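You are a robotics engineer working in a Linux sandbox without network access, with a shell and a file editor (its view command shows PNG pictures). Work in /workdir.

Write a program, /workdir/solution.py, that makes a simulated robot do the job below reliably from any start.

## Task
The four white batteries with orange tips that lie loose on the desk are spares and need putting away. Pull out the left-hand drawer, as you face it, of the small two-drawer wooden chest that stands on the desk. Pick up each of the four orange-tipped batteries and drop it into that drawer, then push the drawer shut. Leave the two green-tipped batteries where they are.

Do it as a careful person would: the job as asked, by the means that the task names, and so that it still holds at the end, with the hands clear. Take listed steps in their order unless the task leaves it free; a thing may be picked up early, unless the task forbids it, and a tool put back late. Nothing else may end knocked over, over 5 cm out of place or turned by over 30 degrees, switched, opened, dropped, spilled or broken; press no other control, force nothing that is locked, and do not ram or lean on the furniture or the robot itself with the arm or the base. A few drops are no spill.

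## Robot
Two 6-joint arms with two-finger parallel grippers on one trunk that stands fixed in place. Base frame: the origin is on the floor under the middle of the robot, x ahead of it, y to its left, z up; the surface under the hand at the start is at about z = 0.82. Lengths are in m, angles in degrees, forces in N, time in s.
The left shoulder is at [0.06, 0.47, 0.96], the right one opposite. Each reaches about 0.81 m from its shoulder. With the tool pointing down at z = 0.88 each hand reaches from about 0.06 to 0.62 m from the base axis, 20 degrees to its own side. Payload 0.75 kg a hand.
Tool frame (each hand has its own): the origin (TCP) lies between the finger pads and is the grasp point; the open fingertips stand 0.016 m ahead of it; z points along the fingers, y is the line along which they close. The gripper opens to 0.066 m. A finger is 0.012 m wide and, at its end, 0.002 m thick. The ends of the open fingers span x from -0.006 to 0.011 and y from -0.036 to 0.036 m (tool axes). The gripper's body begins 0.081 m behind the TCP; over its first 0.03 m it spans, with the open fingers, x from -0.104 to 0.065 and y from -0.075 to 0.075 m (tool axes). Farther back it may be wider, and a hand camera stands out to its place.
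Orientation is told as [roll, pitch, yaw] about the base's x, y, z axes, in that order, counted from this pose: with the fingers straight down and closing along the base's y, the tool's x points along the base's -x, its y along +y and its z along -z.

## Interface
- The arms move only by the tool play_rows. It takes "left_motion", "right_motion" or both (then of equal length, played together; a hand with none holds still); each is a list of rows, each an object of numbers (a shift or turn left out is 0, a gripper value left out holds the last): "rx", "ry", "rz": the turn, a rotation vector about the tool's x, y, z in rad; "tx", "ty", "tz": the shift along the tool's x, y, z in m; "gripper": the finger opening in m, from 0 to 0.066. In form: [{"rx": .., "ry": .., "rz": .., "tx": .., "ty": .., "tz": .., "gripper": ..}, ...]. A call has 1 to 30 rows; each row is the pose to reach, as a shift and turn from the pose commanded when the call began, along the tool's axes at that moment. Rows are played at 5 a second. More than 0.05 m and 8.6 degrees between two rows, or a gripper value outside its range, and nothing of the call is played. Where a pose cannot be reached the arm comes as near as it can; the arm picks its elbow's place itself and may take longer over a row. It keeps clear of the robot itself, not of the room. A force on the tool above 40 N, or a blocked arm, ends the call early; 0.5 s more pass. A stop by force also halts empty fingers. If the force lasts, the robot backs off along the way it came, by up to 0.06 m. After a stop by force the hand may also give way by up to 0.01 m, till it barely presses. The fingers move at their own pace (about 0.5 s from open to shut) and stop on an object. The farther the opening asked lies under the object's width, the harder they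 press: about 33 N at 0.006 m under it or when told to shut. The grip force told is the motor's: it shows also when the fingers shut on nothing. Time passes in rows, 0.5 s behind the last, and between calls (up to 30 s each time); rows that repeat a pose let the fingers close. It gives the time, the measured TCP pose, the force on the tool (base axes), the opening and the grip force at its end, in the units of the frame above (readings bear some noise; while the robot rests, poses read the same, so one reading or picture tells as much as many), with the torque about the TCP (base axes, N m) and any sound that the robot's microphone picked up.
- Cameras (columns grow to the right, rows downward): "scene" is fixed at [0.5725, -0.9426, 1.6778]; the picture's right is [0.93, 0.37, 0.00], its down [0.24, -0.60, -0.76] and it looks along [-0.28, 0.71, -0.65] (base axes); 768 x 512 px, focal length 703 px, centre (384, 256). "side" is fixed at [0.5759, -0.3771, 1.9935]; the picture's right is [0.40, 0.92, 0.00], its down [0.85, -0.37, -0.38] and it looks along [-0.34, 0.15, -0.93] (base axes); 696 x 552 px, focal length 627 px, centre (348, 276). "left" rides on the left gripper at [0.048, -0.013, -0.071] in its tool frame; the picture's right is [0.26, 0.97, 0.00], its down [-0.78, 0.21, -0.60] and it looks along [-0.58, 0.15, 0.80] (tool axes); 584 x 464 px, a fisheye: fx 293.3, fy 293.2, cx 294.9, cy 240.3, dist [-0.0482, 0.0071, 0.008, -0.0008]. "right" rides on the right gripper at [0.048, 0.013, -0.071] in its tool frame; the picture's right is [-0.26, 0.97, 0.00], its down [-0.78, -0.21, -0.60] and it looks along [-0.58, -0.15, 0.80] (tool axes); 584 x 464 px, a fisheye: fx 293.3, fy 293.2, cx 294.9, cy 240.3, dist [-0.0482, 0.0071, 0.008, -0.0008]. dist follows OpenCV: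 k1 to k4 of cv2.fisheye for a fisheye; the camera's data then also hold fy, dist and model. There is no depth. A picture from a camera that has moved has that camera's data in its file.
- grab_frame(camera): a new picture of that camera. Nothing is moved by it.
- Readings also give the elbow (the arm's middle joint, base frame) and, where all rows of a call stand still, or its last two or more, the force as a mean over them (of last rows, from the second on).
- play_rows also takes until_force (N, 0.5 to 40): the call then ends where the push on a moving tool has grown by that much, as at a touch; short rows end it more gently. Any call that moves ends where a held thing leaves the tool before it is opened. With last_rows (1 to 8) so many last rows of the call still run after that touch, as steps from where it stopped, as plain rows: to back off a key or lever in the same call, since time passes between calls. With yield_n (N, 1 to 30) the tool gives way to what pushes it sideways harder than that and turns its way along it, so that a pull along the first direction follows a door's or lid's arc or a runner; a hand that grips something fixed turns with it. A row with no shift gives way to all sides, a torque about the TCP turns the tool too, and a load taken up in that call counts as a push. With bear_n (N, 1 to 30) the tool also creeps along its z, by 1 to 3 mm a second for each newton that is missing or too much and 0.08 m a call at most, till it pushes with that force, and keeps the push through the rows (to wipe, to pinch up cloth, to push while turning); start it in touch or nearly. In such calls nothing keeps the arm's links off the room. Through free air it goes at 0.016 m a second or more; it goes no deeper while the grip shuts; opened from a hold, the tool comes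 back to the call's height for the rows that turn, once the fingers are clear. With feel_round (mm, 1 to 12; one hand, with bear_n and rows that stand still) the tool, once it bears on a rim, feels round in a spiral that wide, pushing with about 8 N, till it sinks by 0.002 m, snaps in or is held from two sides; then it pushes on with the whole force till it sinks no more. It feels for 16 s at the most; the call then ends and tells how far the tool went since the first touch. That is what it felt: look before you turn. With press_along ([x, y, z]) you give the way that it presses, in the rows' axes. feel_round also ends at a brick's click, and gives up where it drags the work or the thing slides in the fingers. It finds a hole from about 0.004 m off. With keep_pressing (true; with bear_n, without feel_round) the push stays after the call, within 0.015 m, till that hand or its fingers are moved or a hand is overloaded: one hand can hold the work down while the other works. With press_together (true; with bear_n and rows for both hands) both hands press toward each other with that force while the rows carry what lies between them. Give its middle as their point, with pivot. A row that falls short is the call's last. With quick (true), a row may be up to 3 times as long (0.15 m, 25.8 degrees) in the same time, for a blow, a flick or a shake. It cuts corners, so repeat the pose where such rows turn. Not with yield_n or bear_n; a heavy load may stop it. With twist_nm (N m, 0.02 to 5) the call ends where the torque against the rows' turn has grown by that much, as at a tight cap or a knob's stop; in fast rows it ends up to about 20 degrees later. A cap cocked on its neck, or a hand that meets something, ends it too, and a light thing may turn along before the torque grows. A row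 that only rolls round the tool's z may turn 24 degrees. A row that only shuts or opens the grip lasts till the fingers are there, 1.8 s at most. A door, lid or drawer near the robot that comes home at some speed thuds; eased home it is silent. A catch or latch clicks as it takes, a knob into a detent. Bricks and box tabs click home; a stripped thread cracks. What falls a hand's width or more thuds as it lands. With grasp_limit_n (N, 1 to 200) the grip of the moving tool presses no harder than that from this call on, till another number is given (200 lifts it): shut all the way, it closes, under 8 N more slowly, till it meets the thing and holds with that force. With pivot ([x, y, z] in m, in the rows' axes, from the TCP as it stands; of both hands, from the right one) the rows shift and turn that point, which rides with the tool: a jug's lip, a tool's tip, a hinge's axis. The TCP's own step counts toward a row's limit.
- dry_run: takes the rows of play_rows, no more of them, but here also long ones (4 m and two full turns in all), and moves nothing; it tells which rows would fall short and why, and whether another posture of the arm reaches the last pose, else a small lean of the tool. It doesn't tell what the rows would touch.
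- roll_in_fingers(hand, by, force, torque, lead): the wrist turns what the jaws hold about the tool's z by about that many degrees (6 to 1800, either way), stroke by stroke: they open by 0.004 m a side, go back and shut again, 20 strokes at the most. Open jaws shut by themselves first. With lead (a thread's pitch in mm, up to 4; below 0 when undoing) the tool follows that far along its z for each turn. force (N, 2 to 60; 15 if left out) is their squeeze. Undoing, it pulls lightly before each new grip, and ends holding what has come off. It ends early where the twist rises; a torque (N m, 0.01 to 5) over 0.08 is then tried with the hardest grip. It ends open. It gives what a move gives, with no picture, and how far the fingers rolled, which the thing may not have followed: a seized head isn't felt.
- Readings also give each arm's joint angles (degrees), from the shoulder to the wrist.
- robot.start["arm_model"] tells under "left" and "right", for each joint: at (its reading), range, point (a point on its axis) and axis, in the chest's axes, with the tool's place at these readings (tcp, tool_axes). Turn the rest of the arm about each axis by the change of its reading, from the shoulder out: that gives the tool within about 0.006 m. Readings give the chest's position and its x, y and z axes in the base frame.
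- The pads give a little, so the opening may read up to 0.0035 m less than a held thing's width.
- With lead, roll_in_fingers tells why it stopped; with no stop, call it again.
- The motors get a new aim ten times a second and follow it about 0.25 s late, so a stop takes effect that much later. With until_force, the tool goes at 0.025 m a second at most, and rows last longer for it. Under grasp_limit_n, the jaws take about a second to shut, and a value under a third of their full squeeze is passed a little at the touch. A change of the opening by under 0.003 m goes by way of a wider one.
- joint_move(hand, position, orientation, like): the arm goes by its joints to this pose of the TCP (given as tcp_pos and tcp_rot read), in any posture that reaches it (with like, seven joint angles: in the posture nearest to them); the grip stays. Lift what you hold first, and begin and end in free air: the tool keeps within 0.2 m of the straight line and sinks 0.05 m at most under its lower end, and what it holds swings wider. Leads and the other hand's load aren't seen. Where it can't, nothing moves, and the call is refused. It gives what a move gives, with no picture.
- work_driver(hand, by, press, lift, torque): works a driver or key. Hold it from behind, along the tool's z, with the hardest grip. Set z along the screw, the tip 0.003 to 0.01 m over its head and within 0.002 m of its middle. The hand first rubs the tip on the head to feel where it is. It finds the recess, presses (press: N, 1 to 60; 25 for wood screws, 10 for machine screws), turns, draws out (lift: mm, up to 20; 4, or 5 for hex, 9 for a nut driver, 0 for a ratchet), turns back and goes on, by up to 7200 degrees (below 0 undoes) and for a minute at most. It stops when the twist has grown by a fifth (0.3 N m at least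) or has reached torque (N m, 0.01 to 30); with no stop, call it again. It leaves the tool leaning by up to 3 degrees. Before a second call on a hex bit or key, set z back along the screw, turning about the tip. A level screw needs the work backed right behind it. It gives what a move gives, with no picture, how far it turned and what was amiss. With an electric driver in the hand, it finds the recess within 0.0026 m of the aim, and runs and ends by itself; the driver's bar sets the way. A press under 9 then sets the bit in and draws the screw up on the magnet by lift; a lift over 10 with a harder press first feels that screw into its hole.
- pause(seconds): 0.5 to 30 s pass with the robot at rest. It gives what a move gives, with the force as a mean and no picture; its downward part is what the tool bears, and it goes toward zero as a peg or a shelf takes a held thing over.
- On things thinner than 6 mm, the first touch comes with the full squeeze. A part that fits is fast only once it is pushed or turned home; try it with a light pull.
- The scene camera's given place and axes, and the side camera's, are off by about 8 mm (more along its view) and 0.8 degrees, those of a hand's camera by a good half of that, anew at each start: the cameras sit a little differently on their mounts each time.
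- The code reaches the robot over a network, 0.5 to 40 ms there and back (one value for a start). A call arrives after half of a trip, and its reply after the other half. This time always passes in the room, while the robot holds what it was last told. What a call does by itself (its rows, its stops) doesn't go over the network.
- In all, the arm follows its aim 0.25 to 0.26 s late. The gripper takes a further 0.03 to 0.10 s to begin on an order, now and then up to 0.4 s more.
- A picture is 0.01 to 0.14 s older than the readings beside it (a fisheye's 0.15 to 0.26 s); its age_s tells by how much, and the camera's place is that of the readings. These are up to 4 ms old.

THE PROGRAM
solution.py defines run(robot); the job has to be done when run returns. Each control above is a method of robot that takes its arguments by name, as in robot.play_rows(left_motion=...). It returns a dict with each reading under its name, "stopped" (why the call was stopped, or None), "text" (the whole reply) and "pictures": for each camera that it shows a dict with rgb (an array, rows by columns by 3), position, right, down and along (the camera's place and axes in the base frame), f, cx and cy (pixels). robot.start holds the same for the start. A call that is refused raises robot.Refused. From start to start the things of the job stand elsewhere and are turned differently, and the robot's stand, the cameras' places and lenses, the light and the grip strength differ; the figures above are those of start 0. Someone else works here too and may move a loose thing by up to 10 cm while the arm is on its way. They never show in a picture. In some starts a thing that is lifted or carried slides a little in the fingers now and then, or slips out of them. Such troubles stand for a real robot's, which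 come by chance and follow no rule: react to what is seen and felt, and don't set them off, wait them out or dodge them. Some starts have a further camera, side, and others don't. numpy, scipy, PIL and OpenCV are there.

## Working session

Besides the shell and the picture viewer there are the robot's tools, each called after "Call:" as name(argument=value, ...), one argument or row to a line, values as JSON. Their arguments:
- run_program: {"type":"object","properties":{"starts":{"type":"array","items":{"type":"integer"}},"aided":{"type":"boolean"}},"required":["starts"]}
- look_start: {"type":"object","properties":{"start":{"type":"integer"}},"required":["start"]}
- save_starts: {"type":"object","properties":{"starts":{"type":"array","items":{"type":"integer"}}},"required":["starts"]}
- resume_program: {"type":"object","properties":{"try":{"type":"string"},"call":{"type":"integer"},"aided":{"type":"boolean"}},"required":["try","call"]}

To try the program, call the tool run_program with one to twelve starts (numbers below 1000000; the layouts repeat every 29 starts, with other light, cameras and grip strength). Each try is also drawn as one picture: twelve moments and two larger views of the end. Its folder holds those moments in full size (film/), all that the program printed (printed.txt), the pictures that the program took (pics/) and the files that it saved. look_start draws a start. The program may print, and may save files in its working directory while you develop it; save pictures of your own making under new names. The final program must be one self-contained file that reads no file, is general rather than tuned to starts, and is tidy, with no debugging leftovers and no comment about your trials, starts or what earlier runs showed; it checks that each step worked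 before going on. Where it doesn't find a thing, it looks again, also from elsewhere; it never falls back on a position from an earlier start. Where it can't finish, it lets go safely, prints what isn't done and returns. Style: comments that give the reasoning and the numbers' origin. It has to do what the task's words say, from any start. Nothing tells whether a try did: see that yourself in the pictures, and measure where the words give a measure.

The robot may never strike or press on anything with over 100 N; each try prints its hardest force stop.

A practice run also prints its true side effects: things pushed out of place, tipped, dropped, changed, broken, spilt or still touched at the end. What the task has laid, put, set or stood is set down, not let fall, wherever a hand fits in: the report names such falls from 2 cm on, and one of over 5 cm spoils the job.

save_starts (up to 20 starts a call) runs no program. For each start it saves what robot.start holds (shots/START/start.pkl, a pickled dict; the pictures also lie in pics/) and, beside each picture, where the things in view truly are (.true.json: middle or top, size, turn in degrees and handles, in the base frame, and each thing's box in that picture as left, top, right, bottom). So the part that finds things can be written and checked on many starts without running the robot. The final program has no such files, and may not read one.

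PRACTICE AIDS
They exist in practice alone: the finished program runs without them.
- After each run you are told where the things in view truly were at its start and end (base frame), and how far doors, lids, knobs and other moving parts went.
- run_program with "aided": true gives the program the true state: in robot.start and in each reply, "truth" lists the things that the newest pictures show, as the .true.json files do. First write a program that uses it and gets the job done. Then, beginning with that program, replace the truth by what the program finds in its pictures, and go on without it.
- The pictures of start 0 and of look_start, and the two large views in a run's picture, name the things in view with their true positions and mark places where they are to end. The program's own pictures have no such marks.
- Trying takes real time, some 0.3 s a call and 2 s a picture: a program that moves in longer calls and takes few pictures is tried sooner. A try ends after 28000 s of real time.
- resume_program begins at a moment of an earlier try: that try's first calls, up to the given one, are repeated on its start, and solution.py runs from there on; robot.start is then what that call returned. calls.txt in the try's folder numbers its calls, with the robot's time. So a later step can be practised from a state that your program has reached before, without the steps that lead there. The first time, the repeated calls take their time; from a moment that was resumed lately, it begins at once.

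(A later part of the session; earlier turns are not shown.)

```bash
cd /workdir; cat > summ.py <<'E'
import pickle, json, glob, numpy as np
for s in range(29):
    try: d=pickle.load(open(f'shots/{s}/start.pkl','rb'))
    except Exception as e: print(s,e); continue
    th={}
    for f in glob.glob(f'shots/{s}/pics/*.true.json'):
        for t in json.load(open(f))['things']:
            th[(t['name'],tuple(t['centre']))]=t
    print('==',s,list(d['pictures']),'L',d['left_tcp_pos'],'R',d['right_tcp_pos'],'chest',d['chest position'], 'sh',d['arm_model']['left']['point'][1])
    for (n,c),t in th.items():
        if 'drawer' in n: print('   ',n,c,t['handles'],t['axis'],t['now'],t['shut_open'])
    print('    O',[(c,t['yaw'],t['tilt']) for (n,c),t in th.items() if 'orange' in n])
    print('    G',[(c,t['yaw'],t['tilt']) for (n,c),t in th.items() if 'green' in n])
    print('    other',[(n,c) for (n,c),t in th.items() if 'cell' not in n and 'drawer' not in n])
E
python3 summ.py
```

```text
== 0 ['scene', 'right', 'left', 'side'] L [0.262, 0.1254, 1.1444] R [0.2528, -0.6568, 1.1381] chest [0.0, -0.0002, 0.96] sh [0.06, 0.47, 0.0]
    battery drawer (0.588, -0.173, 0.887) [[0.452, -0.173, 0.897]] [-1.0, 0.0, 0.0] 0.0 [0.0, 0.165]
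    O [((0.244, 0.104, 0.827), -16.0, 0), ((0.315, 0.094, 0.827), -72.0, 0), ((0.389, 0.08, 0.827), 102.0, 0), ((0.353, 0.193, 0.827), 113.0, 0)]
    G [((0.513, 0.268, 0.827), -102.0, 23), ((0.504, 0.308, 0.827), -82.0, 23)]
    other [('instant print', (0.525, -0.428, 0.981)), ('headphone plug', (0.5, 0.182, 0.826)), ('microphone head', (0.686, -0.636, 1.114)), ('headphone cord', (0.546, 0.077, 0.823)), ('ribbed chrome microphone', (0.686, -0.636, 1.019))]
== 1 ['scene', 'right', 'left', 'side'] L [0.3096, 0.1731, 1.144] R [0.2861, -0.6156, 1.1361] chest [-0.0001, 0.0, 0.96] sh [0.06, 0.47, 0.0]
    battery drawer (0.588, -0.123, 0.887) [[0.452, -0.123, 0.897]] [-1.0, 0.0, 0.0] 0.0 [0.0, 0.165]
    O [((0.294, 0.165, 0.827), -46.0, 0), ((0.384, 0.311, 0.827), 11.0, 0), ((0.269, 0.031, 0.827), -146.0, 0), ((0.303, 0.315, 0.827), 146.0, 0)]
    G [((0.513, 0.318, 0.827), -102.0, 23), ((0.504, 0.358, 0.827), -82.0, 23)]
    other [('instant print', (0.525, -0.378, 0.981)), ('headphone plug', (0.5, 0.232, 0.826)), ('headphone cord', (0.546, 0.127, 0.823)), ('microphone head', (0.686, -0.586, 1.114)), ('ribbed chrome microphone', (0.686, -0.586, 1.019)), ('test tone button', (0.645, -0.624, 0.921)), ('speaker mute button', (0.645, -0.646, 0.921)), ('instant print', (0.615, -0.38, 0.981)), ('guitar pick', (0.579, 0.284, 0.821))]
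== 2 ['scene', 'right', 'left', 'side'] L [0.2585, 0.1307, 1.1443] R [0.2738, -0.6328, 1.1345] chest [-0.0001, 0.0001, 0.9599] sh [0.06, 0.47, 0.0]
    battery drawer (0.638, -0.123, 0.887) [[0.502, -0.123, 0.897]] [-1.0, 0.0, 0.0] 0.0 [0.0, 0.165]
    O [((0.462, 0.191, 0.827), -174.0, 0), ((0.424, 0.25, 0.827), 109.0, 0), ((0.319, 0.057, 0.827), 70.0, 0), ((0.372, 0.169, 0.827), -170.0, 0)]
    G []
    other [('instant print', (0.575, -0.378, 0.981)), ('headphone plug', (0.55, 0.232, 0.826))]
== 3 ['scene', 'right', 'left', 'side'] L [0.2953, 0.1963, 1.1445] R [0.3005, -0.4706, 1.1585] chest [0.0002, -0.0, 0.9601] sh [0.06, 0.47, 0.0]
    battery drawer (0.588, -0.073, 0.887) [[0.452, -0.073, 0.897]] [-1.0, 0.0, 0.0] 0.0 [0.0, 0.165]
    O [((0.394, 0.158, 0.827), 180.0, 0), ((0.28, 0.185, 0.827), -95.0, 0), ((0.34, 0.233, 0.827), -50.0, 0), ((0.249, 0.237, 0.827), -176.0, 0)]
    G [((0.513, 0.368, 0.827), -102.0, 23), ((0.504, 0.408, 0.827), -82.0, 23)]
    other [('instant print', (0.525, -0.328, 0.981)), ('headphone plug', (0.5, 0.282, 0.826)), ('instant print', (0.615, -0.33, 0.981)), ('microphone head', (0.686, -0.535, 1.114)), ('headphone cord', (0.546, 0.177, 0.823)), ('instant print', (0.618, -0.272, 0.981)), ('ribbed chrome microphone', (0.686, -0.536, 1.019)), ('input load knob', (0.639, -0.525, 0.876)), ('microfibre cloth', (0.592, -0.092, 0.984))]
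== 4 ['scene', 'right', 'left', 'side'] L [0.3034, 0.1838, 1.1446] R [0.28, -0.6252, 1.1407] chest [-0.0, 0.0001, 0.9599] sh [0.06, 0.47, 0.0]
    battery drawer (0.588, -0.123, 0.887) [[0.452, -0.123, 0.897]] [-1.0, 0.0, 0.0] 0.0 [0.0, 0.165]
    O [((0.272, 0.113, 0.827), 136.0, 0), ((0.354, 0.228, 0.827), -131.0, 0), ((0.332, 0.105, 0.827), 55.0, 0), ((0.22, 0.259, 0.827), 110.0, 0)]
    G [((0.513, 0.318, 0.827), -102.0, 23), ((0.504, 0.358, 0.827), -82.0, 23)]
    other [('headphone plug', (0.5, 0.232, 0.826)), ('instant print', (0.525, -0.378, 0.981)), ('headphone cord', (0.546, 0.127, 0.823)), ('microphone head', (0.686, -0.586, 1.114)), ('ribbed chrome microphone', (0.686, -0.586, 1.019)), ('guitar pick', (0.579, 0.284, 0.821)), ('input trim knob', (0.638, -0.796, 0.934)), ('bass knob', (0.639, -0.633, 0.876)), ('instant print', (0.615, -0.38, 0.981))]
== 5 ['scene', 'right', 'left', 'side'] L [0.3114, 0.1697, 1.144] R [0.3705, -0.6655, 1.1299] chest [-0.0001, -0.0003, 0.96] sh [0.06, 0.47, 0.0]
    battery drawer (0.588, -0.073, 0.887) [[0.452, -0.073, 0.897]] [-1.0, 0.0, 0.0] 0.0 [0.0, 0.165]
    O [((0.339, 0.283, 0.827), -85.0, 0), ((0.418, 0.269, 0.827), -96.0, 0), ((0.325, 0.042, 0.827), -135.0, 0), ((0.312, 0.138, 0.827), -10.0, 0)]
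    G []
    other [('input eight button', (0.645, -0.676, 0.939)), ('input seven button', (0.645, -0.657, 0.939)), ('input nine button', (0.645, -0.695, 0.939)), ('input six button', (0.645, -0.638, 0.939)), ('input ten button', (0.645, -0.714, 0.939)), ('input five button', (0.645, -0.619, 0.939)), ('input trim knob', (0.638, -0.746, 0.934)), ('input four button', (0.645, -0.6, 0.939)), ('microphone head', (0.686, -0.535, 1.114)), ('input three button', (0.645, -0.581, 0.939)), ('dim button', (0.645, -0.618, 0.921))]
== 6 ['scene', 'right', 'left', 'side'] L [0.282, 0.0711, 1.145] R [0.2424, -0.6676, 1.1376] chest [-0.0, 0.0, 0.96] sh [0.06, 0.47, 0.0]
    battery drawer (0.588, -0.173, 0.887) [[0.452, -0.173, 0.897]] [-1.0, 0.0, 0.0] 0.0 [0.0, 0.165]
    O [((0.258, -0.026, 0.827), 76.0, 0), ((0.282, 0.246, 0.827), 13.0, 0), ((0.425, -0.015, 0.827), 151.0, 0), ((0.221, 0.123, 0.827), 99.0, 0)]
    G []
    other [('instant print', (0.525, -0.428, 0.981)), ('headphone plug', (0.5, 0.182, 0.826)), ('headphone cord', (0.546, 0.077, 0.823)), ('microfibre cloth', (0.592, -0.192, 0.984)), ('microphone head', (0.686, -0.636, 1.114)), ('input two button', (0.645, -0.662, 0.939)), ('input three button', (0.645, -0.681, 0.939)), ('input one button', (0.645, -0.643, 0.939))]
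== 7 ['scene', 'right', 'left', 'side'] L [0.2944, 0.1966, 1.1442] R [0.2737, -0.0961, 1.144] chest [0.0, -0.0, 0.96] sh [0.06, 0.47, 0.0]
    battery drawer (0.588, -0.073, 0.887) [[0.452, -0.073, 0.897]] [-1.0, 0.0, 0.0] 0.0 [0.0, 0.165]
    adapter drawer (0.588, -0.258, 0.887) [[0.452, -0.258, 0.897]] [-1.0, 0.0, 0.0] 0.0 [0.0, 0.165]
    O [((0.228, 0.073, 0.827), -75.0, 0), ((0.391, 0.139, 0.827), 114.0, 0), ((0.368, 0.09, 0.827), -94.0, 0), ((0.324, 0.226, 0.827), 180.0, 0)]
    G [((0.513, 0.368, 0.827), -102.0, 23), ((0.504, 0.408, 0.827), -82.0, 23)]
    other [('microfibre cloth', (0.592, -0.092, 0.984)), ('instant print', (0.525, -0.328, 0.981)), ('headphone plug', (0.5, 0.282, 0.826)), ('headphone cord', (0.546, 0.177, 0.823)), ('instant print', (0.618, -0.272, 0.981)), ('instant print', (0.615, -0.33, 0.981))]
== 8 ['scene', 'right', 'left', 'side'] L [0.269, 0.1097, 1.1435] R [0.3114, -0.17, 1.1445] chest [0.0, 0.0001, 0.9598] sh [0.06, 0.47, 0.0]
    battery drawer (0.588, -0.173, 0.887) [[0.452, -0.173, 0.897]] [-1.0, 0.0, 0.0] 0.0 [0.0, 0.165]
    adapter drawer (0.588, -0.358, 0.887) [[0.452, -0.358, 0.897]] [-1.0, 0.0, 0.0] 0.0 [0.0, 0.165]
    O [((0.245, 0.075, 0.827), -84.0, 0), ((0.298, 0.234, 0.827), -166.0, 0), ((0.389, -0.012, 0.827), 86.0, 0), ((0.32, 0.111, 0.827), 131.0, 0)]
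    G [((0.513, 0.268, 0.827), -102.0, 23), ((0.504, 0.308, 0.827), -82.0, 23)]
    other [('microfibre cloth', (0.592, -0.192, 0.984)), ('instant print', (0.525, -0.428, 0.981)), ('headphone plug', (0.5, 0.182, 0.826)), ('instant print', (0.618, -0.372, 0.981)), ('headphone cord', (0.546, 0.077, 0.823)), ('instant print', (0.615, -0.43, 0.981))]
== 9 ['scene', 'right', 'left', 'side'] L [0.2711, 0.1038, 1.144] R [0.2499, -0.6602, 1.1392] chest [-0.0001, -0.0, 0.96] sh [0.06, 0.47, 0.0]
    battery drawer (0.588, -0.173, 0.887) [[0.452, -0.173, 0.897]] [-1.0, 0.0, 0.0] 0.0 [0.0, 0.165]
    O [((0.241, 0.046, 0.827), -166.0, 0), ((0.331, 0.162, 0.827), 33.0, 0), ((0.415, 0.041, 0.827), 101.0, 0), ((0.238, 0.173, 0.827), -88.0, 0)]
    G [((0.513, 0.268, 0.827), -102.0, 23), ((0.504, 0.308, 0.827), -82.0, 23)]
    other [('instant print', (0.525, -0.428, 0.981)), ('headphone plug', (0.5, 0.182, 0.826)), ('headphone cord', (0.546, 0.077, 0.823)), ('microphone head', (0.686, -0.635, 1.114))]
== 10 ['scene', 'right', 'left', 'side'] L [0.2997, 0.4704, 1.1581] R [0.3044, -0.181, 1.1443] chest [0.0, 0.0001, 0.96] sh [0.06, 0.47, 0.0]
    battery drawer (0.588, -0.173, 0.887) [[0.452, -0.173, 0.897]] [-1.0, 0.0, 0.0] 0.0 [0.0, 0.165]
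    adapter drawer (0.588, -0.358, 0.887) [[0.452, -0.358, 0.897]] [-1.0, 0.0, 0.0] 0.0 [0.0, 0.165]
    O [((0.24, -0.007, 0.827), 96.0, 0), ((0.379, 0.045, 0.827), 30.0, 0), ((0.351, -0.012, 0.827), 118.0, 0), ((0.238, 0.183, 0.827), 83.0, 0), ((0.495, 0.41, 0.825), -85.0, 0)]
    G [((0.504, 0.308, 0.827), -82.0, 23), ((0.513, 0.268, 0.827), -102.0, 23)]
    other [('microfibre cloth', (0.592, -0.192, 0.984)), ('instant print', (0.525, -0.428, 0.981)), ('orange cassette', (0.495, 0.41, 0.825)), ('yellow lead plug', (0.518, 0.53, 0.826)), ('instant print', (0.618, -0.372, 0.981)), ('red lead plug', (0.508, 0.61, 0.826)), ('instant print', (0.615, -0.43, 0.981)), ('metronome start key', (0.61, 0.371, 0.847))]
== 11 ['scene', 'right', 'left', 'side'] L [0.2878, 0.0554, 1.1429] R [0.2999, -0.1889, 1.1446] chest [-0.0001, -0.0001, 0.96] sh [0.06, 0.47, 0.0]
    battery drawer (0.588, -0.173, 0.887) [[0.452, -0.173, 0.897]] [-1.0, 0.0, 0.0] 0.0 [0.0, 0.165]
    adapter drawer (0.588, -0.358, 0.887) [[0.452, -0.358, 0.897]] [-1.0, 0.0, 0.0] 0.0 [0.0, 0.165]
    O [((0.245, 0.007, 0.827), -90.0, 0), ((0.354, 0.242, 0.827), 126.0, 0), ((0.406, -0.021, 0.827), -180.0, 0), ((0.342, 0.032, 0.827), -100.0, 0)]
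    G [((0.513, 0.268, 0.827), -102.0, 23), ((0.504, 0.308, 0.827), -82.0, 23)]
    other [('microfibre cloth', (0.592, -0.192, 0.984)), ('instant print', (0.525, -0.428, 0.981)), ('headphone plug', (0.5, 0.182, 0.826)), ('instant print', (0.618, -0.372, 0.981)), ('headphone cord', (0.546, 0.077, 0.823)), ('instant print', (0.615, -0.43, 0.981)), ('instant print', (0.705, -0.314, 0.981))]
== 12 ['scene', 'right', 'left', 'side'] L [0.2663, 0.1164, 1.144] R [0.2507, -0.6591, 1.1382] chest [-0.0, -0.0001, 0.96] sh [0.06, 0.47, 0.0]
    battery drawer (0.588, -0.173, 0.887) [[0.452, -0.173, 0.897]] [-1.0, 0.0, 0.0] 0.0 [0.0, 0.165]
    O [((0.247, -0.048, 0.827), 74.0, 0), ((0.44, 0.262, 0.827), -85.0, 0), ((0.424, 0.034, 0.827), 59.0, 0), ((0.227, 0.184, 0.827), -91.0, 0)]
    G [((0.513, 0.268, 0.827), -102.0, 23), ((0.504, 0.308, 0.827), -82.0, 23)]
    other [('instant print', (0.525, -0.428, 0.981)), ('headphone plug', (0.5, 0.182, 0.826)), ('headphone cord', (0.546, 0.077, 0.823)), ('microphone head', (0.686, -0.636, 1.114))]
== 13 ['scene', 'right', 'left', 'side'] L [0.308, 0.1749, 1.1444] R [0.2619, -0.6476, 1.1356] chest [-0.0002, 0.0, 0.9601] sh [0.06, 0.47, 0.0]
    battery drawer (0.638, -0.123, 0.887) [[0.502, -0.123, 0.897]] [-1.0, 0.0, 0.0] 0.0 [0.0, 0.165]
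    O [((0.34, 0.137, 0.827), -91.0, 0), ((0.364, 0.231, 0.827), 157.0, 0), ((0.422, 0.022, 0.827), -159.0, 0), ((0.353, 0.057, 0.827), 30.0, 0)]
    G [((0.563, 0.318, 0.827), -102.0, 23), ((0.554, 0.358, 0.827), -82.0, 23)]
    other [('headphone plug', (0.55, 0.232, 0.826)), ('headphone cord', (0.596, 0.127, 0.823)), ('instant print', (0.575, -0.378, 0.981))]
== 14 ['scene', 'right', 'left', 'side'] L [0.2808, 0.0743, 1.1435] R [0.2474, -0.6628, 1.1374] chest [-0.0001, 0.0001, 0.9599] sh [0.06, 0.47, 0.0]
    battery drawer (0.588, -0.173, 0.887) [[0.452, -0.173, 0.897]] [-1.0, 0.0, 0.0] 0.0 [0.0, 0.165]
    O [((0.421, 0.052, 0.827), -57.0, 0), ((0.274, 0.102, 0.827), -43.0, 0), ((0.32, -0.043, 0.827), -134.0, 0), ((0.22, 0.28, 0.827), -4.0, 0)]
    G [((0.513, 0.268, 0.827), -102.0, 23)]
    other [('instant print', (0.525, -0.428, 0.981)), ('headphone plug', (0.5, 0.182, 0.826)), ('headphone cord', (0.546, 0.077, 0.823)), ('microfibre cloth', (0.592, -0.192, 0.984)), ('microphone head', (0.686, -0.636, 1.114))]
== 15 ['scene', 'right', 'left', 'side'] L [0.2601, 0.1288, 1.1441] R [0.2715, -0.6361, 1.1369] chest [0.0, 0.0001, 0.9601] sh [0.06, 0.47, 0.0]
    battery drawer (0.638, -0.123, 0.887) [[0.502, -0.123, 0.897]] [-1.0, 0.0, 0.0] 0.0 [0.0, 0.165]
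    O [((0.354, 0.036, 0.827), 21.0, 0), ((0.453, 0.237, 0.827), -37.0, 0), ((0.404, -0.002, 0.827), 170.0, 0), ((0.353, 0.343, 0.827), -142.0, 0)]
    G []
    other [('instant print', (0.575, -0.378, 0.981)), ('headphone plug', (0.55, 0.232, 0.826))]
== 16 ['scene', 'right', 'left', 'side'] L [0.2766, 0.0888, 1.1434] R [0.2345, -0.6748, 1.1385] chest [-0.0, 0.0002, 0.96] sh [0.06, 0.47, 0.0]
    battery drawer (0.588, -0.173, 0.887) [[0.452, -0.173, 0.897]] [-1.0, 0.0, 0.0] 0.0 [0.0, 0.165]
    O [((0.262, -0.053, 0.827), 167.0, 0), ((0.411, 0.208, 0.827), -69.0, 0), ((0.343, -0.04, 0.827), 89.0, 0), ((0.292, 0.094, 0.827), -145.0, 0)]
    G [((0.513, 0.268, 0.827), -102.0, 23)]
    other [('headphone plug', (0.5, 0.182, 0.826)), ('instant print', (0.525, -0.428, 0.981)), ('headphone cord', (0.546, 0.077, 0.823)), ('microphone head', (0.686, -0.635, 1.114))]
== 17 ['scene', 'right', 'left', 'side'] L [0.2957, 0.1958, 1.1447] R [0.2795, -0.6253, 1.1377] chest [0.0002, -0.0, 0.9601] sh [0.06, 0.47, 0.0]
    battery drawer (0.588, -0.123, 0.887) [[0.452, -0.123, 0.897]] [-1.0, 0.0, 0.0] 0.0 [0.0, 0.165]
    O [((0.285, 0.121, 0.827), 27.0, 0), ((0.441, 0.277, 0.827), 64.0, 0), ((0.383, 0.149, 0.827), 102.0, 0), ((0.272, 0.176, 0.827), -98.0, 0)]
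    G [((0.513, 0.318, 0.827), -102.0, 23), ((0.504, 0.358, 0.827), -82.0, 23)]
    other [('headphone plug', (0.5, 0.232, 0.826)), ('instant print', (0.525, -0.378, 0.981)), ('microphone head', (0.686, -0.585, 1.114)), ('headphone cord', (0.546, 0.127, 0.823)), ('input one button', (0.645, -0.593, 0.939)), ('ribbed chrome microphone', (0.686, -0.586, 1.019)), ('speaker mute button', (0.645, -0.646, 0.921)), ('phantom power button', (0.645, -0.602, 0.921)), ('dim button', (0.645, -0.668, 0.921))]
== 18 ['scene', 'right', 'left', 'side'] L [0.3082, 0.1744, 1.144] R [0.2668, -0.6425, 1.1336] chest [-0.0, 0.0, 0.96] sh [0.06, 0.47, 0.0]
    battery drawer (0.588, -0.123, 0.887) [[0.452, -0.123, 0.897]] [-1.0, 0.0, 0.0] 0.0 [0.0, 0.165]
    O [((0.301, 0.01, 0.827), 106.0, 0), ((0.396, 0.133, 0.827), -158.0, 0), ((0.312, 0.155, 0.827), 77.0, 0), ((0.29, 0.213, 0.827), -146.0, 0)]
    G [((0.513, 0.318, 0.827), -102.0, 23), ((0.504, 0.358, 0.827), -82.0, 23)]
    other [('headphone plug', (0.5, 0.232, 0.826)), ('instant print', (0.525, -0.378, 0.981)), ('headphone cord', (0.546, 0.127, 0.823)), ('microphone head', (0.686, -0.585, 1.114)), ('speaker mute button', (0.645, -0.646, 0.921)), ('test tone button', (0.645, -0.624, 0.921)), ('phantom power button', (0.645, -0.602, 0.921)), ('guitar pick', (0.578, 0.284, 0.821)), ('ribbed chrome microphone', (0.686, -0.586, 1.019))]
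== 19 ['scene', 'right', 'left', 'side'] L [0.2665, 0.1154, 1.144] R [0.2572, -0.1343, 1.1441] chest [-0.0001, -0.0001, 0.96] sh [0.06, 0.47, 0.0]
    battery drawer (0.638, -0.123, 0.887) [[0.502, -0.123, 0.897]] [-1.0, 0.0, 0.0] 0.0 [0.0, 0.165]
    O [((0.379, -0.004, 0.827), 75.0, 0), ((0.455, 0.131, 0.827), 128.0, 0), ((0.484, 0.041, 0.827), 49.0, 0), ((0.363, 0.062, 0.827), -174.0, 0)]
    G []
    other [('microfibre cloth', (0.642, -0.142, 0.984)), ('headphone plug', (0.55, 0.232, 0.826)), ('instant print', (0.575, -0.378, 0.981))]
== 20 ['scene', 'right', 'left', 'side'] L [0.2905, 0.2028, 1.1448] R [0.2808, -0.6242, 1.1374] chest [-0.0, -0.0002, 0.9598] sh [0.06, 0.47, 0.0]
    battery drawer (0.588, -0.123, 0.887) [[0.452, -0.123, 0.897]] [-1.0, 0.0, 0.0] 0.0 [0.0, 0.165]
    O [((0.295, 0.192, 0.827), -66.0, 0), ((0.422, 0.257, 0.827), 62.0, 0), ((0.362, -0.005, 0.827), 137.0, 0), ((0.281, 0.302, 0.827), -36.0, 0)]
    G [((0.513, 0.318, 0.827), -102.0, 23), ((0.504, 0.358, 0.827), -82.0, 23)]
    other [('instant print', (0.525, -0.378, 0.981)), ('headphone plug', (0.5, 0.232, 0.826)), ('microphone head', (0.686, -0.585, 1.114)), ('ribbed chrome microphone', (0.686, -0.586, 1.019)), ('headphone cord', (0.546, 0.127, 0.823)), ('instant print', (0.615, -0.38, 0.981)), ('bass knob', (0.639, -0.633, 0.876)), ('input load knob', (0.639, -0.575, 0.876)), ('input trim knob', (0.638, -0.796, 0.934))]
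== 21 ['scene', 'right', 'left', 'side'] L [0.2781, 0.0848, 1.1433] R [0.305, -0.1805, 1.1442] chest [0.0001, 0.0, 0.96] sh [0.06, 0.47, 0.0]
    battery drawer (0.588, -0.173, 0.887) [[0.452, -0.173, 0.897]] [-1.0, 0.0, 0.0] 0.0 [0.0, 0.165]
    adapter drawer (0.588, -0.358, 0.887) [[0.452, -0.358, 0.897]] [-1.0, 0.0, 0.0] 0.0 [0.0, 0.165]
    O [((0.332, 0.106, 0.827), -135.0, 0), ((0.399, 0.078, 0.827), -167.0, 0), ((0.383, -0.039, 0.827), -164.0, 0), ((0.269, 0.276, 0.827), 174.0, 0)]
    G [((0.513, 0.268, 0.827), -102.0, 23), ((0.504, 0.308, 0.827), -82.0, 23)]
    other [('microfibre cloth', (0.592, -0.192, 0.984)), ('instant print', (0.525, -0.428, 0.981)), ('headphone plug', (0.5, 0.182, 0.826)), ('instant print', (0.618, -0.372, 0.981)), ('headphone cord', (0.546, 0.077, 0.823)), ('instant print', (0.615, -0.43, 0.981)), ('instant print', (0.705, -0.314, 0.981))]
== 22 ['scene', 'right', 'left', 'side'] L [0.2783, 0.0828, 1.1432] R [0.2486, -0.6614, 1.1363] chest [0.0, 0.0002, 0.96] sh [0.06, 0.47, 0.0]
    battery drawer (0.588, -0.173, 0.887) [[0.452, -0.173, 0.897]] [-1.0, 0.0, 0.0] 0.0 [0.0, 0.165]
    O [((0.21, 0.138, 0.827), 21.0, 0), ((0.391, 0.025, 0.827), -29.0, 0), ((0.264, 0.048, 0.827), -145.0, 0), ((0.373, 0.195, 0.827), -4.0, 0)]
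    G [((0.513, 0.268, 0.827), -102.0, 23), ((0.504, 0.308, 0.827), -82.0, 23)]
    other [('headphone plug', (0.5, 0.182, 0.826)), ('instant print', (0.525, -0.428, 0.981)), ('headphone cord', (0.546, 0.077, 0.823)), ('microfibre cloth', (0.592, -0.192, 0.984)), ('microphone head', (0.686, -0.636, 1.114))]
== 23 ['scene', 'right', 'left', 'side'] L [0.2735, 0.0979, 1.1433] R [0.2991, -0.1899, 1.1451] chest [-0.0, 0.0001, 0.96] sh [0.06, 0.47, 0.0]
    battery drawer (0.588, -0.173, 0.887) [[0.452, -0.173, 0.897]] [-1.0, 0.0, 0.0] 0.0 [0.0, 0.165]
    adapter drawer (0.588, -0.358, 0.887) [[0.452, -0.358, 0.897]] [-1.0, 0.0, 0.0] 0.0 [0.0, 0.165]
    O [((0.285, 0.006, 0.827), 178.0, 0), ((0.333, 0.098, 0.827), -93.0, 0), ((0.391, -0.021, 0.827), -156.0, 0), ((0.229, 0.149, 0.827), -21.0, 0)]
    G [((0.513, 0.268, 0.827), -102.0, 23), ((0.504, 0.308, 0.827), -82.0, 23)]
    other [('microfibre cloth', (0.592, -0.192, 0.984)), ('instant print', (0.525, -0.428, 0.981)), ('headphone plug', (0.5, 0.182, 0.826)), ('instant print', (0.618, -0.372, 0.981)), ('headphone cord', (0.546, 0.077, 0.823)), ('instant print', (0.615, -0.43, 0.981))]
== 24 ['scene', 'right', 'left', 'side'] L [0.3006, 0.4704, 1.1579] R [0.296, -0.296, 1.1454] chest [0.0002, 0.0001, 0.9601] sh [0.06, 0.47, 0.0]
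    battery drawer (0.588, -0.273, 0.887) [[0.452, -0.273, 0.897]] [-1.0, 0.0, 0.0] 0.0 [0.0, 0.165]
    adapter drawer (0.588, -0.458, 0.887) [[0.452, -0.458, 0.897]] [-1.0, 0.0, 0.0] 0.0 [0.0, 0.165]
    O [((0.225, -0.025, 0.827), 6.0, 0), ((0.301, -0.076, 0.827), -37.0, 0), ((0.42, -0.094, 0.827), 106.0, 0), ((0.294, 0.14, 0.827), -55.0, 0), ((0.495, 0.31, 0.825), -85.0, 0)]
    G []
    other [('microfibre cloth', (0.592, -0.292, 0.984)), ('instant print', (0.525, -0.528, 0.981)), ('tape record key', (0.513, 0.629, 0.868)), ('red lead plug', (0.508, 0.51, 0.826)), ('yellow lead plug', (0.518, 0.43, 0.826)), ('instant print', (0.618, -0.472, 0.981)), ('tape stop key', (0.513, 0.663, 0.868)), ('tape volume knob', (0.552, 0.628, 0.871)), ('orange cassette', (0.495, 0.31, 0.825)), ('tape rewind key', (0.513, 0.697, 0.868))]
== 25 ['scene', 'right', 'left', 'side'] L [0.2678, 0.1125, 1.1434] R [0.2676, -0.6403, 1.1367] chest [-0.0002, 0.0001, 0.9599] sh [0.06, 0.47, 0.0]
    battery drawer (0.638, -0.123, 0.887) [[0.502, -0.123, 0.897]] [-1.0, 0.0, 0.0] 0.0 [0.0, 0.165]
    O [((0.476, 0.008, 0.827), 72.0, 0), ((0.35, 0.195, 0.827), 12.0, 0), ((0.413, 0.01, 0.827), 138.0, 0), ((0.289, 0.334, 0.827), -135.0, 0)]
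    G []
    other [('instant print', (0.575, -0.378, 0.981)), ('headphone plug', (0.55, 0.232, 0.826))]
== 26 ['scene', 'right', 'left', 'side'] L [0.3006, 0.1888, 1.1448] R [0.269, -0.6403, 1.1381] chest [0.0, 0.0, 0.96] sh [0.06, 0.47, 0.0]
    battery drawer (0.588, -0.123, 0.887) [[0.452, -0.123, 0.897]] [-1.0, 0.0, 0.0] 0.0 [0.0, 0.165]
    O [((0.236, 0.112, 0.827), -144.0, 0), ((0.454, 0.28, 0.827), -98.0, 0), ((0.27, 0.003, 0.827), -26.0, 0), ((0.352, 0.142, 0.827), -53.0, 0)]
    G [((0.513, 0.318, 0.827), -102.0, 23), ((0.504, 0.358, 0.827), -82.0, 23)]
    other [('headphone plug', (0.5, 0.232, 0.826)), ('instant print', (0.525, -0.378, 0.981)), ('headphone cord', (0.546, 0.127, 0.823)), ('microphone head', (0.686, -0.585, 1.114)), ('phantom power button', (0.645, -0.602, 0.921)), ('ribbed chrome microphone', (0.686, -0.586, 1.019)), ('guitar pick', (0.578, 0.284, 0.821)), ('input trim knob', (0.638, -0.796, 0.934))]
== 27 ['scene', 'right', 'left', 'side'] L [0.3007, 0.4698, 1.1581] R [0.2751, -0.2234, 1.145] chest [0.0, -0.0001, 0.96] sh [0.06, 0.47, 0.0]
    battery drawer (0.588, -0.273, 0.887) [[0.452, -0.273, 0.897]] [-1.0, 0.0, 0.0] 0.0 [0.0, 0.165]
    O [((0.209, -0.131, 0.827), 173.0, 0), ((0.287, 0.015, 0.827), -64.0, 0), ((0.306, -0.09, 0.827), 171.0, 0), ((0.254, 0.18, 0.827), -163.0, 0), ((0.495, 0.31, 0.825), -85.0, 0)]
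    G []
    other [('microfibre cloth', (0.592, -0.292, 0.984)), ('tape record key', (0.513, 0.629, 0.868)), ('red lead plug', (0.508, 0.51, 0.826)), ('yellow lead plug', (0.518, 0.43, 0.826)), ('tape stop key', (0.513, 0.663, 0.868)), ('tape volume knob', (0.552, 0.628, 0.871)), ('orange cassette', (0.495, 0.31, 0.825)), ('instant print', (0.525, -0.528, 0.981)), ('tape rewind key', (0.513, 0.697, 0.868)), ('tape play key', (0.513, 0.731, 0.868))]
== 28 ['scene', 'right', 'left', 'side'] L [0.2612, 0.1257, 1.1444] R [0.2606, -0.6489, 1.1382] chest [-0.0002, -0.0002, 0.9601] sh [0.06, 0.47, 0.0]
    battery drawer (0.588, -0.173, 0.887) [[0.452, -0.173, 0.897]] [-1.0, 0.0, 0.0] 0.0 [0.0, 0.165]
    O [((0.35, 0.074, 0.827), -32.0, 0), ((0.349, 0.226, 0.827), 19.0, 0), ((0.38, 0.007, 0.827), -35.0, 0), ((0.288, 0.268, 0.827), -114.0, 0)]
    G [((0.513, 0.268, 0.827), -102.0, 23), ((0.504, 0.308, 0.827), -82.0, 23)]
    other [('instant print', (0.525, -0.428, 0.981)), ('headphone plug', (0.5, 0.182, 0.826)), ('microphone head', (0.686, -0.636, 1.114)), ('headphone cord', (0.546, 0.077, 0.823)), ('ribbed chrome microphone', (0.686, -0.636, 1.019)), ('instant print', (0.615, -0.43, 0.981))]
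```

```bash
cd /workdir; mkdir -p tmp; cat > sheet.py <<'E'
import pickle, sys, numpy as np, cv2
cam=sys.argv[1]; ss=[int(a) for a in sys.argv[2].split(',')]; sc=float(sys.argv[3]); nc=int(sys.argv[4])
ims=[]
for s in ss:
    d=pickle.load(open(f'shots/{s}/start.pkl','rb'))
    im=d['pictures'][cam]['rgb'][:,:,::-1].copy()
    p=d['pictures'][cam]
    print(s,im.shape,p['position'],p['along'],p['f'])
    im=cv2.resize(im,(int(768*sc),int(768*sc*im.shape[0]/im.shape[1])),interpolation=cv2.INTER_AREA)
    cv2.putText(im,str(s),(5,20),0,0.7,(0,255,255),2)
    ims.append(im)
H=max(i.shape[0] for i in ims)
ims=[np.pad(i,((0,H-i.shape[0]),(0,0),(0,0))) for i in ims]
while len(ims)%nc: ims.append(ims[0]*0)
cv2.imwrite('tmp/sheet.png',np.vstack([np.hstack(ims[i:i+nc]) for i in range(0,len(ims),nc)]))
E
python3 sheet.py scene 1,2,3,5,7,10,13,19,24,25,27,28 0.65 3; cp tmp/sheet.png tmp/s1.png; python3 sheet.py side 1,2,3,5,7,10,13,19,24,25,27,28 0.55 4;  cp tmp/sheet.png tmp/s2.png
```

```text
1 (512, 768, 3) [ 0.3503 -0.7139  1.8502] [-0.0387  0.6846 -0.7279] 703.4
2 (512, 768, 3) [ 0.522  -1.0147  1.5071] [-0.1994  0.8637 -0.4629] 703.4
3 (512, 768, 3) [-0.264   0.3017  1.5532] [ 0.6632 -0.4307 -0.6121] 551.8
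5 (512, 768, 3) [-0.1551  0.2512  1.7183] [ 0.5197 -0.3878 -0.7612] 598.0
7 (512, 768, 3) [0.4842 0.7206 1.644 ] [-0.1999 -0.7182 -0.6665] 691.9
10 (512, 768, 3) [0.1525 0.6494 1.8762] [ 0.0848 -0.6343 -0.7685] 703.4
13 (512, 768, 3) [ 0.6435 -1.0195  2.0908] [-0.2327  0.5989 -0.7663] 703.4
19 (512, 768, 3) [0.4306 0.6533 1.6304] [-0.095  -0.7467 -0.6584] 683.7
24 (512, 768, 3) [0.1981 0.8625 2.1466] [ 0.0529 -0.6576 -0.7515] 703.4
25 (512, 768, 3) [ 0.5378 -0.8557  1.8092] [-0.1956  0.633  -0.749 ] 615.4
27 (512, 768, 3) [-0.3535 -0.3668  1.6107] [ 0.6862  0.3984 -0.6086] 703.4
28 (512, 768, 3) [0.5134 0.859  1.9273] [-0.1674 -0.6674 -0.7257] 703.4
1 (552, 696, 3) [0.5103 0.088  2.0098] [-0.2376 -0.0401 -0.9705] 758.3
2 (552, 696, 3) [ 0.2103 -0.3584  1.9499] [ 0.1681  0.3706 -0.9134] 758.3
3 (552, 696, 3) [ 0.3202 -0.151   1.9689] [-0.0231  0.2372 -0.9712] 758.3
5 (552, 696, 3) [ 0.0821 -0.3427  1.9641] [ 0.2177  0.3321 -0.9178] 758.3
7 (552, 696, 3) [0.6064 0.1551 1.9189] [-0.3487 -0.1554 -0.9243] 758.3
10 (552, 696, 3) [ 0.5879 -0.1032  2.0131] [-0.3169  0.0865 -0.9445] 758.3
13 (552, 696, 3) [ 0.5574 -0.0416  2.0238] [-0.2767 -0.1107 -0.9546] 616.9
19 (552, 696, 3) [ 0.5979 -0.0346  1.9285] [-0.2682  0.041  -0.9625] 758.3
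24 (552, 696, 3) [0.3722 0.2365 2.0574] [-0.079  -0.2927 -0.9529] 758.3
25 (552, 696, 3) [0.2279 0.153  2.0356] [ 0.0654 -0.1287 -0.9895] 559.7
27 (552, 696, 3) [0.6167 0.3911 2.0074] [-0.3084 -0.3854 -0.8697] 758.3
28 (552, 696, 3) [0.4172 0.1194 2.0232] [-0.1537 -0.1461 -0.9772] 752.3
```

View /workdir/tmp/s1.png

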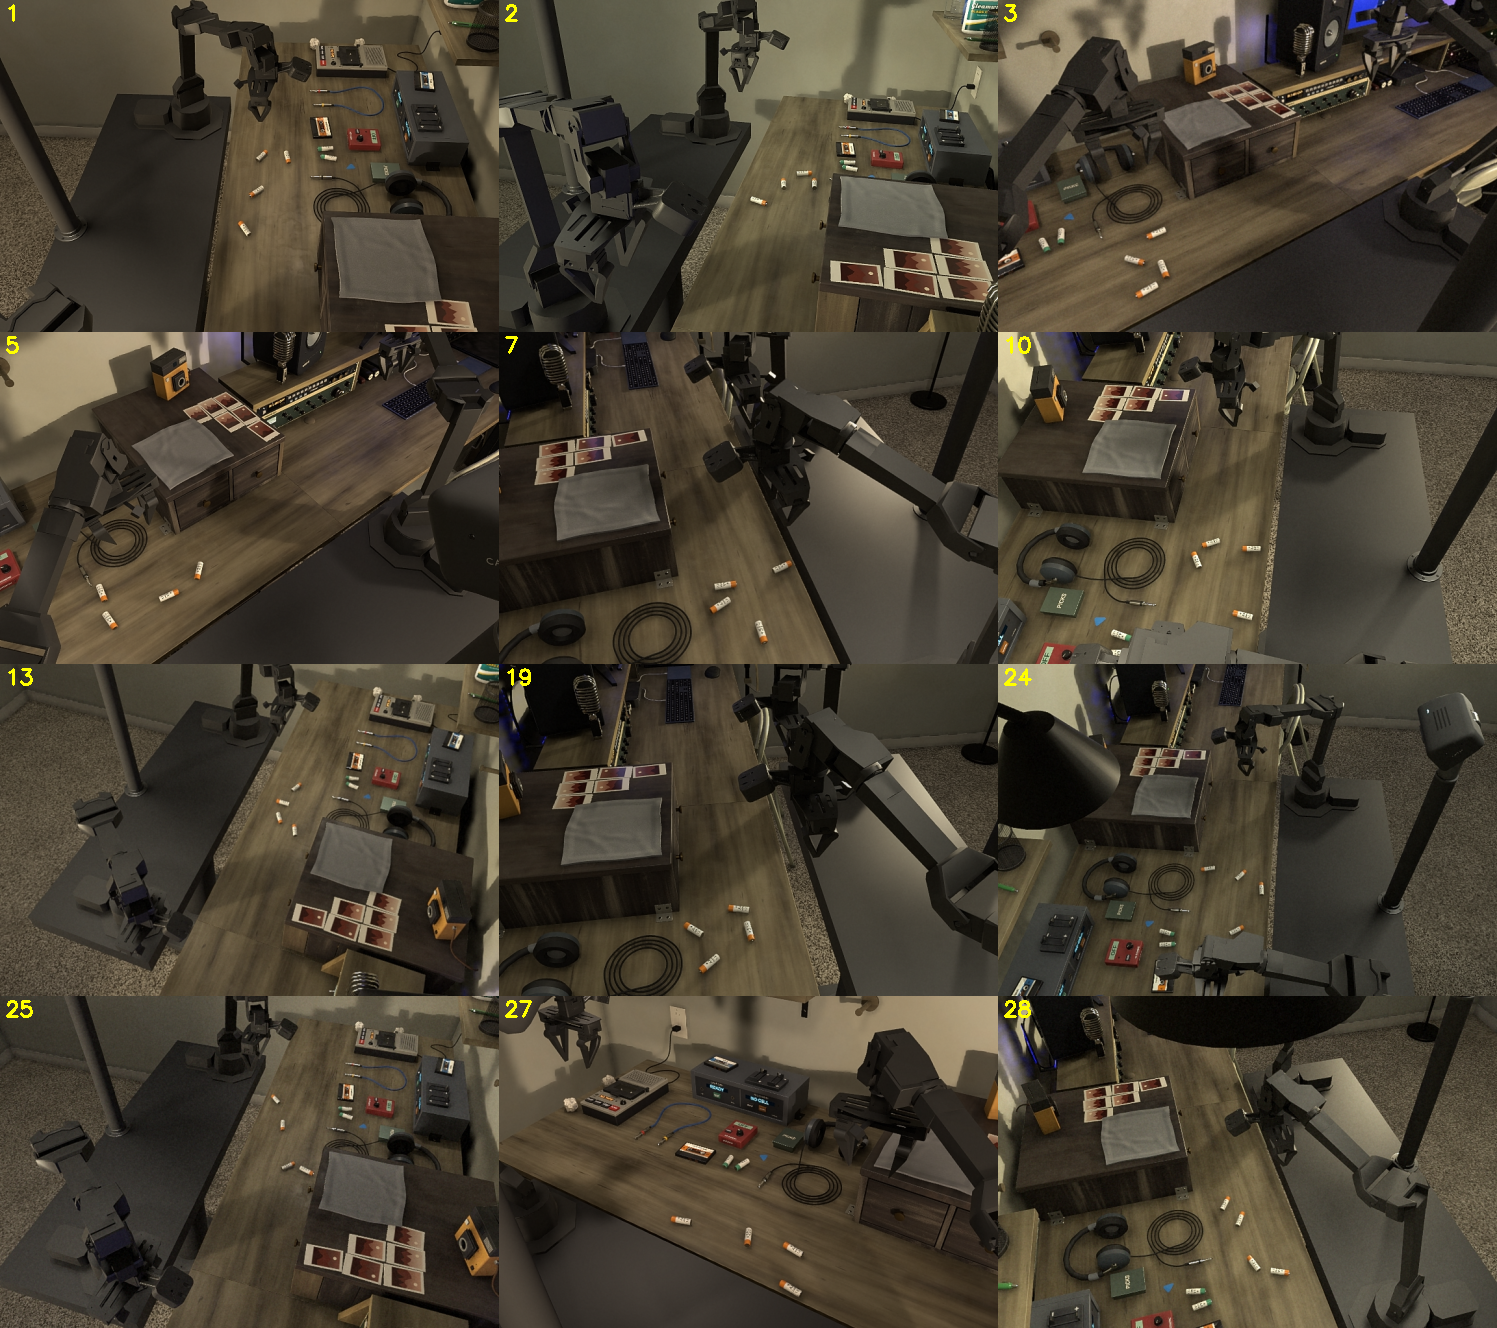

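View /workdir/tmp/s2.png

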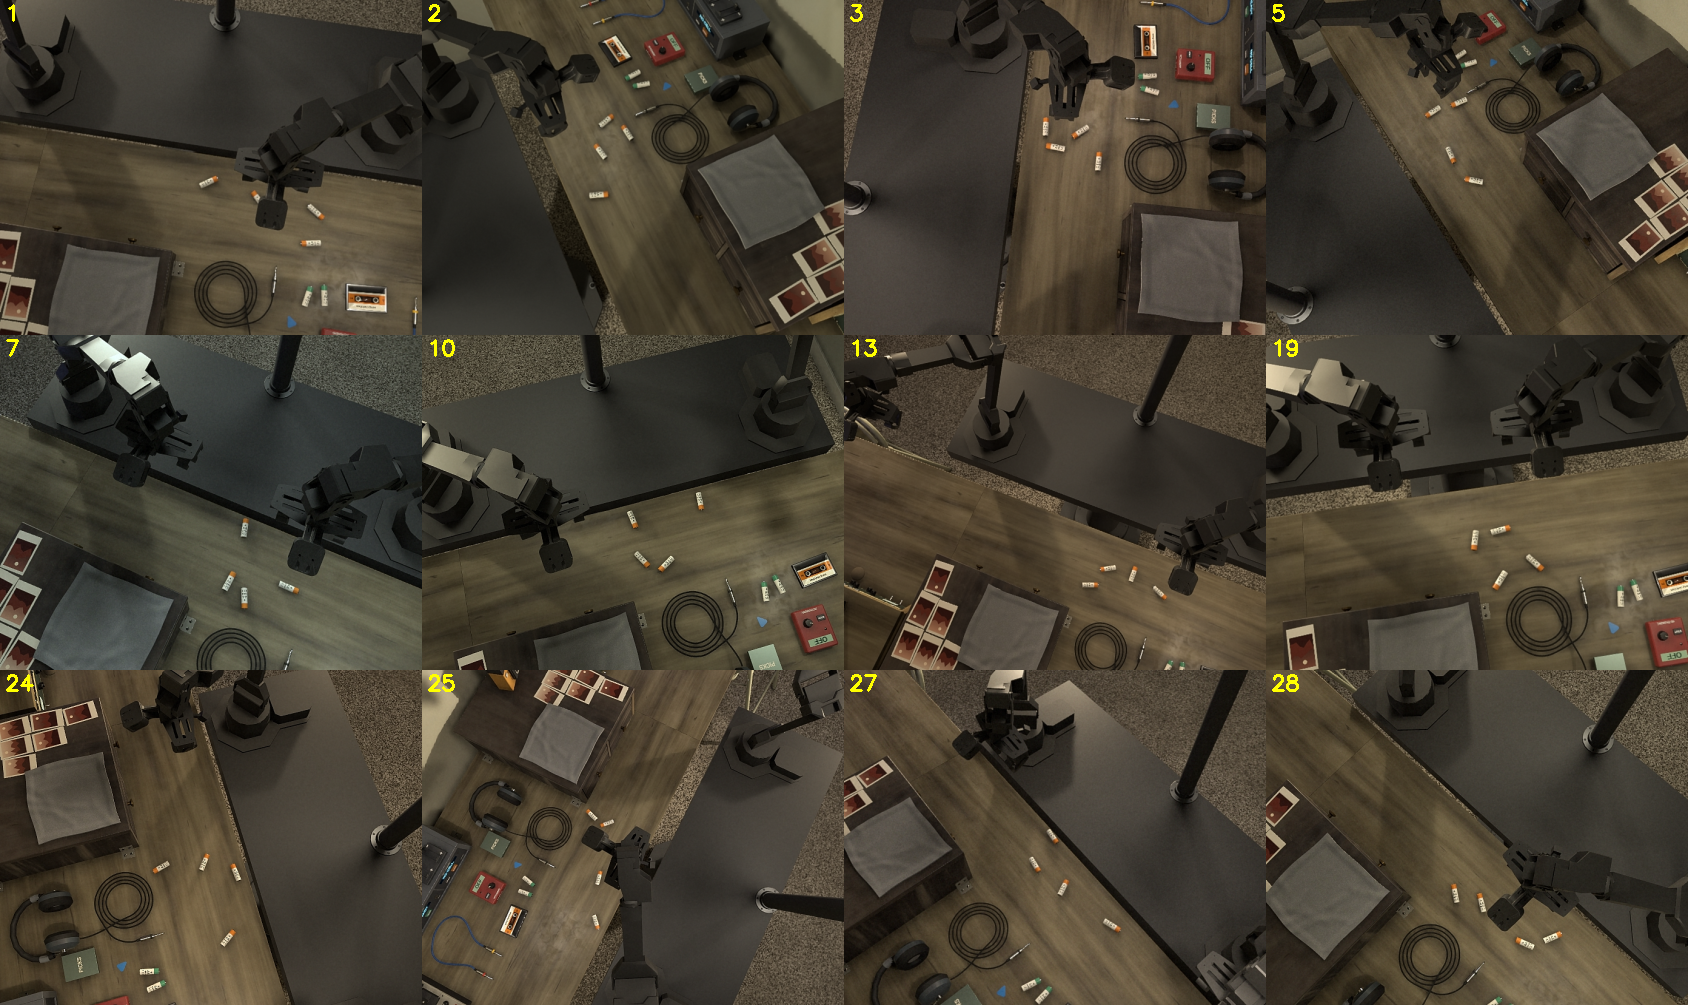

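```bash
cd /workdir; cat > crop.py <<'E'
import sys, cv2, numpy as np
f=sys.argv[1]; x0,y0,x1,y1=map(int,sys.argv[2:6]); sc=float(sys.argv[6]); g=float(sys.argv[7]) if len(sys.argv)>7 else 1
out=sys.argv[8] if len(sys.argv)>8 else 'tmp/crop.png'
im=cv2.imread(f)[y0:y1,x0:x1]
im=cv2.resize(im,None,fx=sc,fy=sc,interpolation=cv2.INTER_CUBIC)
im=(255*(im/255.)**g).clip(0,255).astype(np.uint8)
cv2.imwrite(out,im)
E
python3 crop.py shots/3/pics/000_scene.png 220 100 500 330 4 0.55 tmp/c1.png; python3 crop.py shots/27/pics/000_scene.png 500 200 768 440 4 0.55 tmp/c2.png; python3 crop.py shots/8/pics/000_right.png 0 0 584 464 2 0.6 tmp/c3.png
```

```text
(no output)
```

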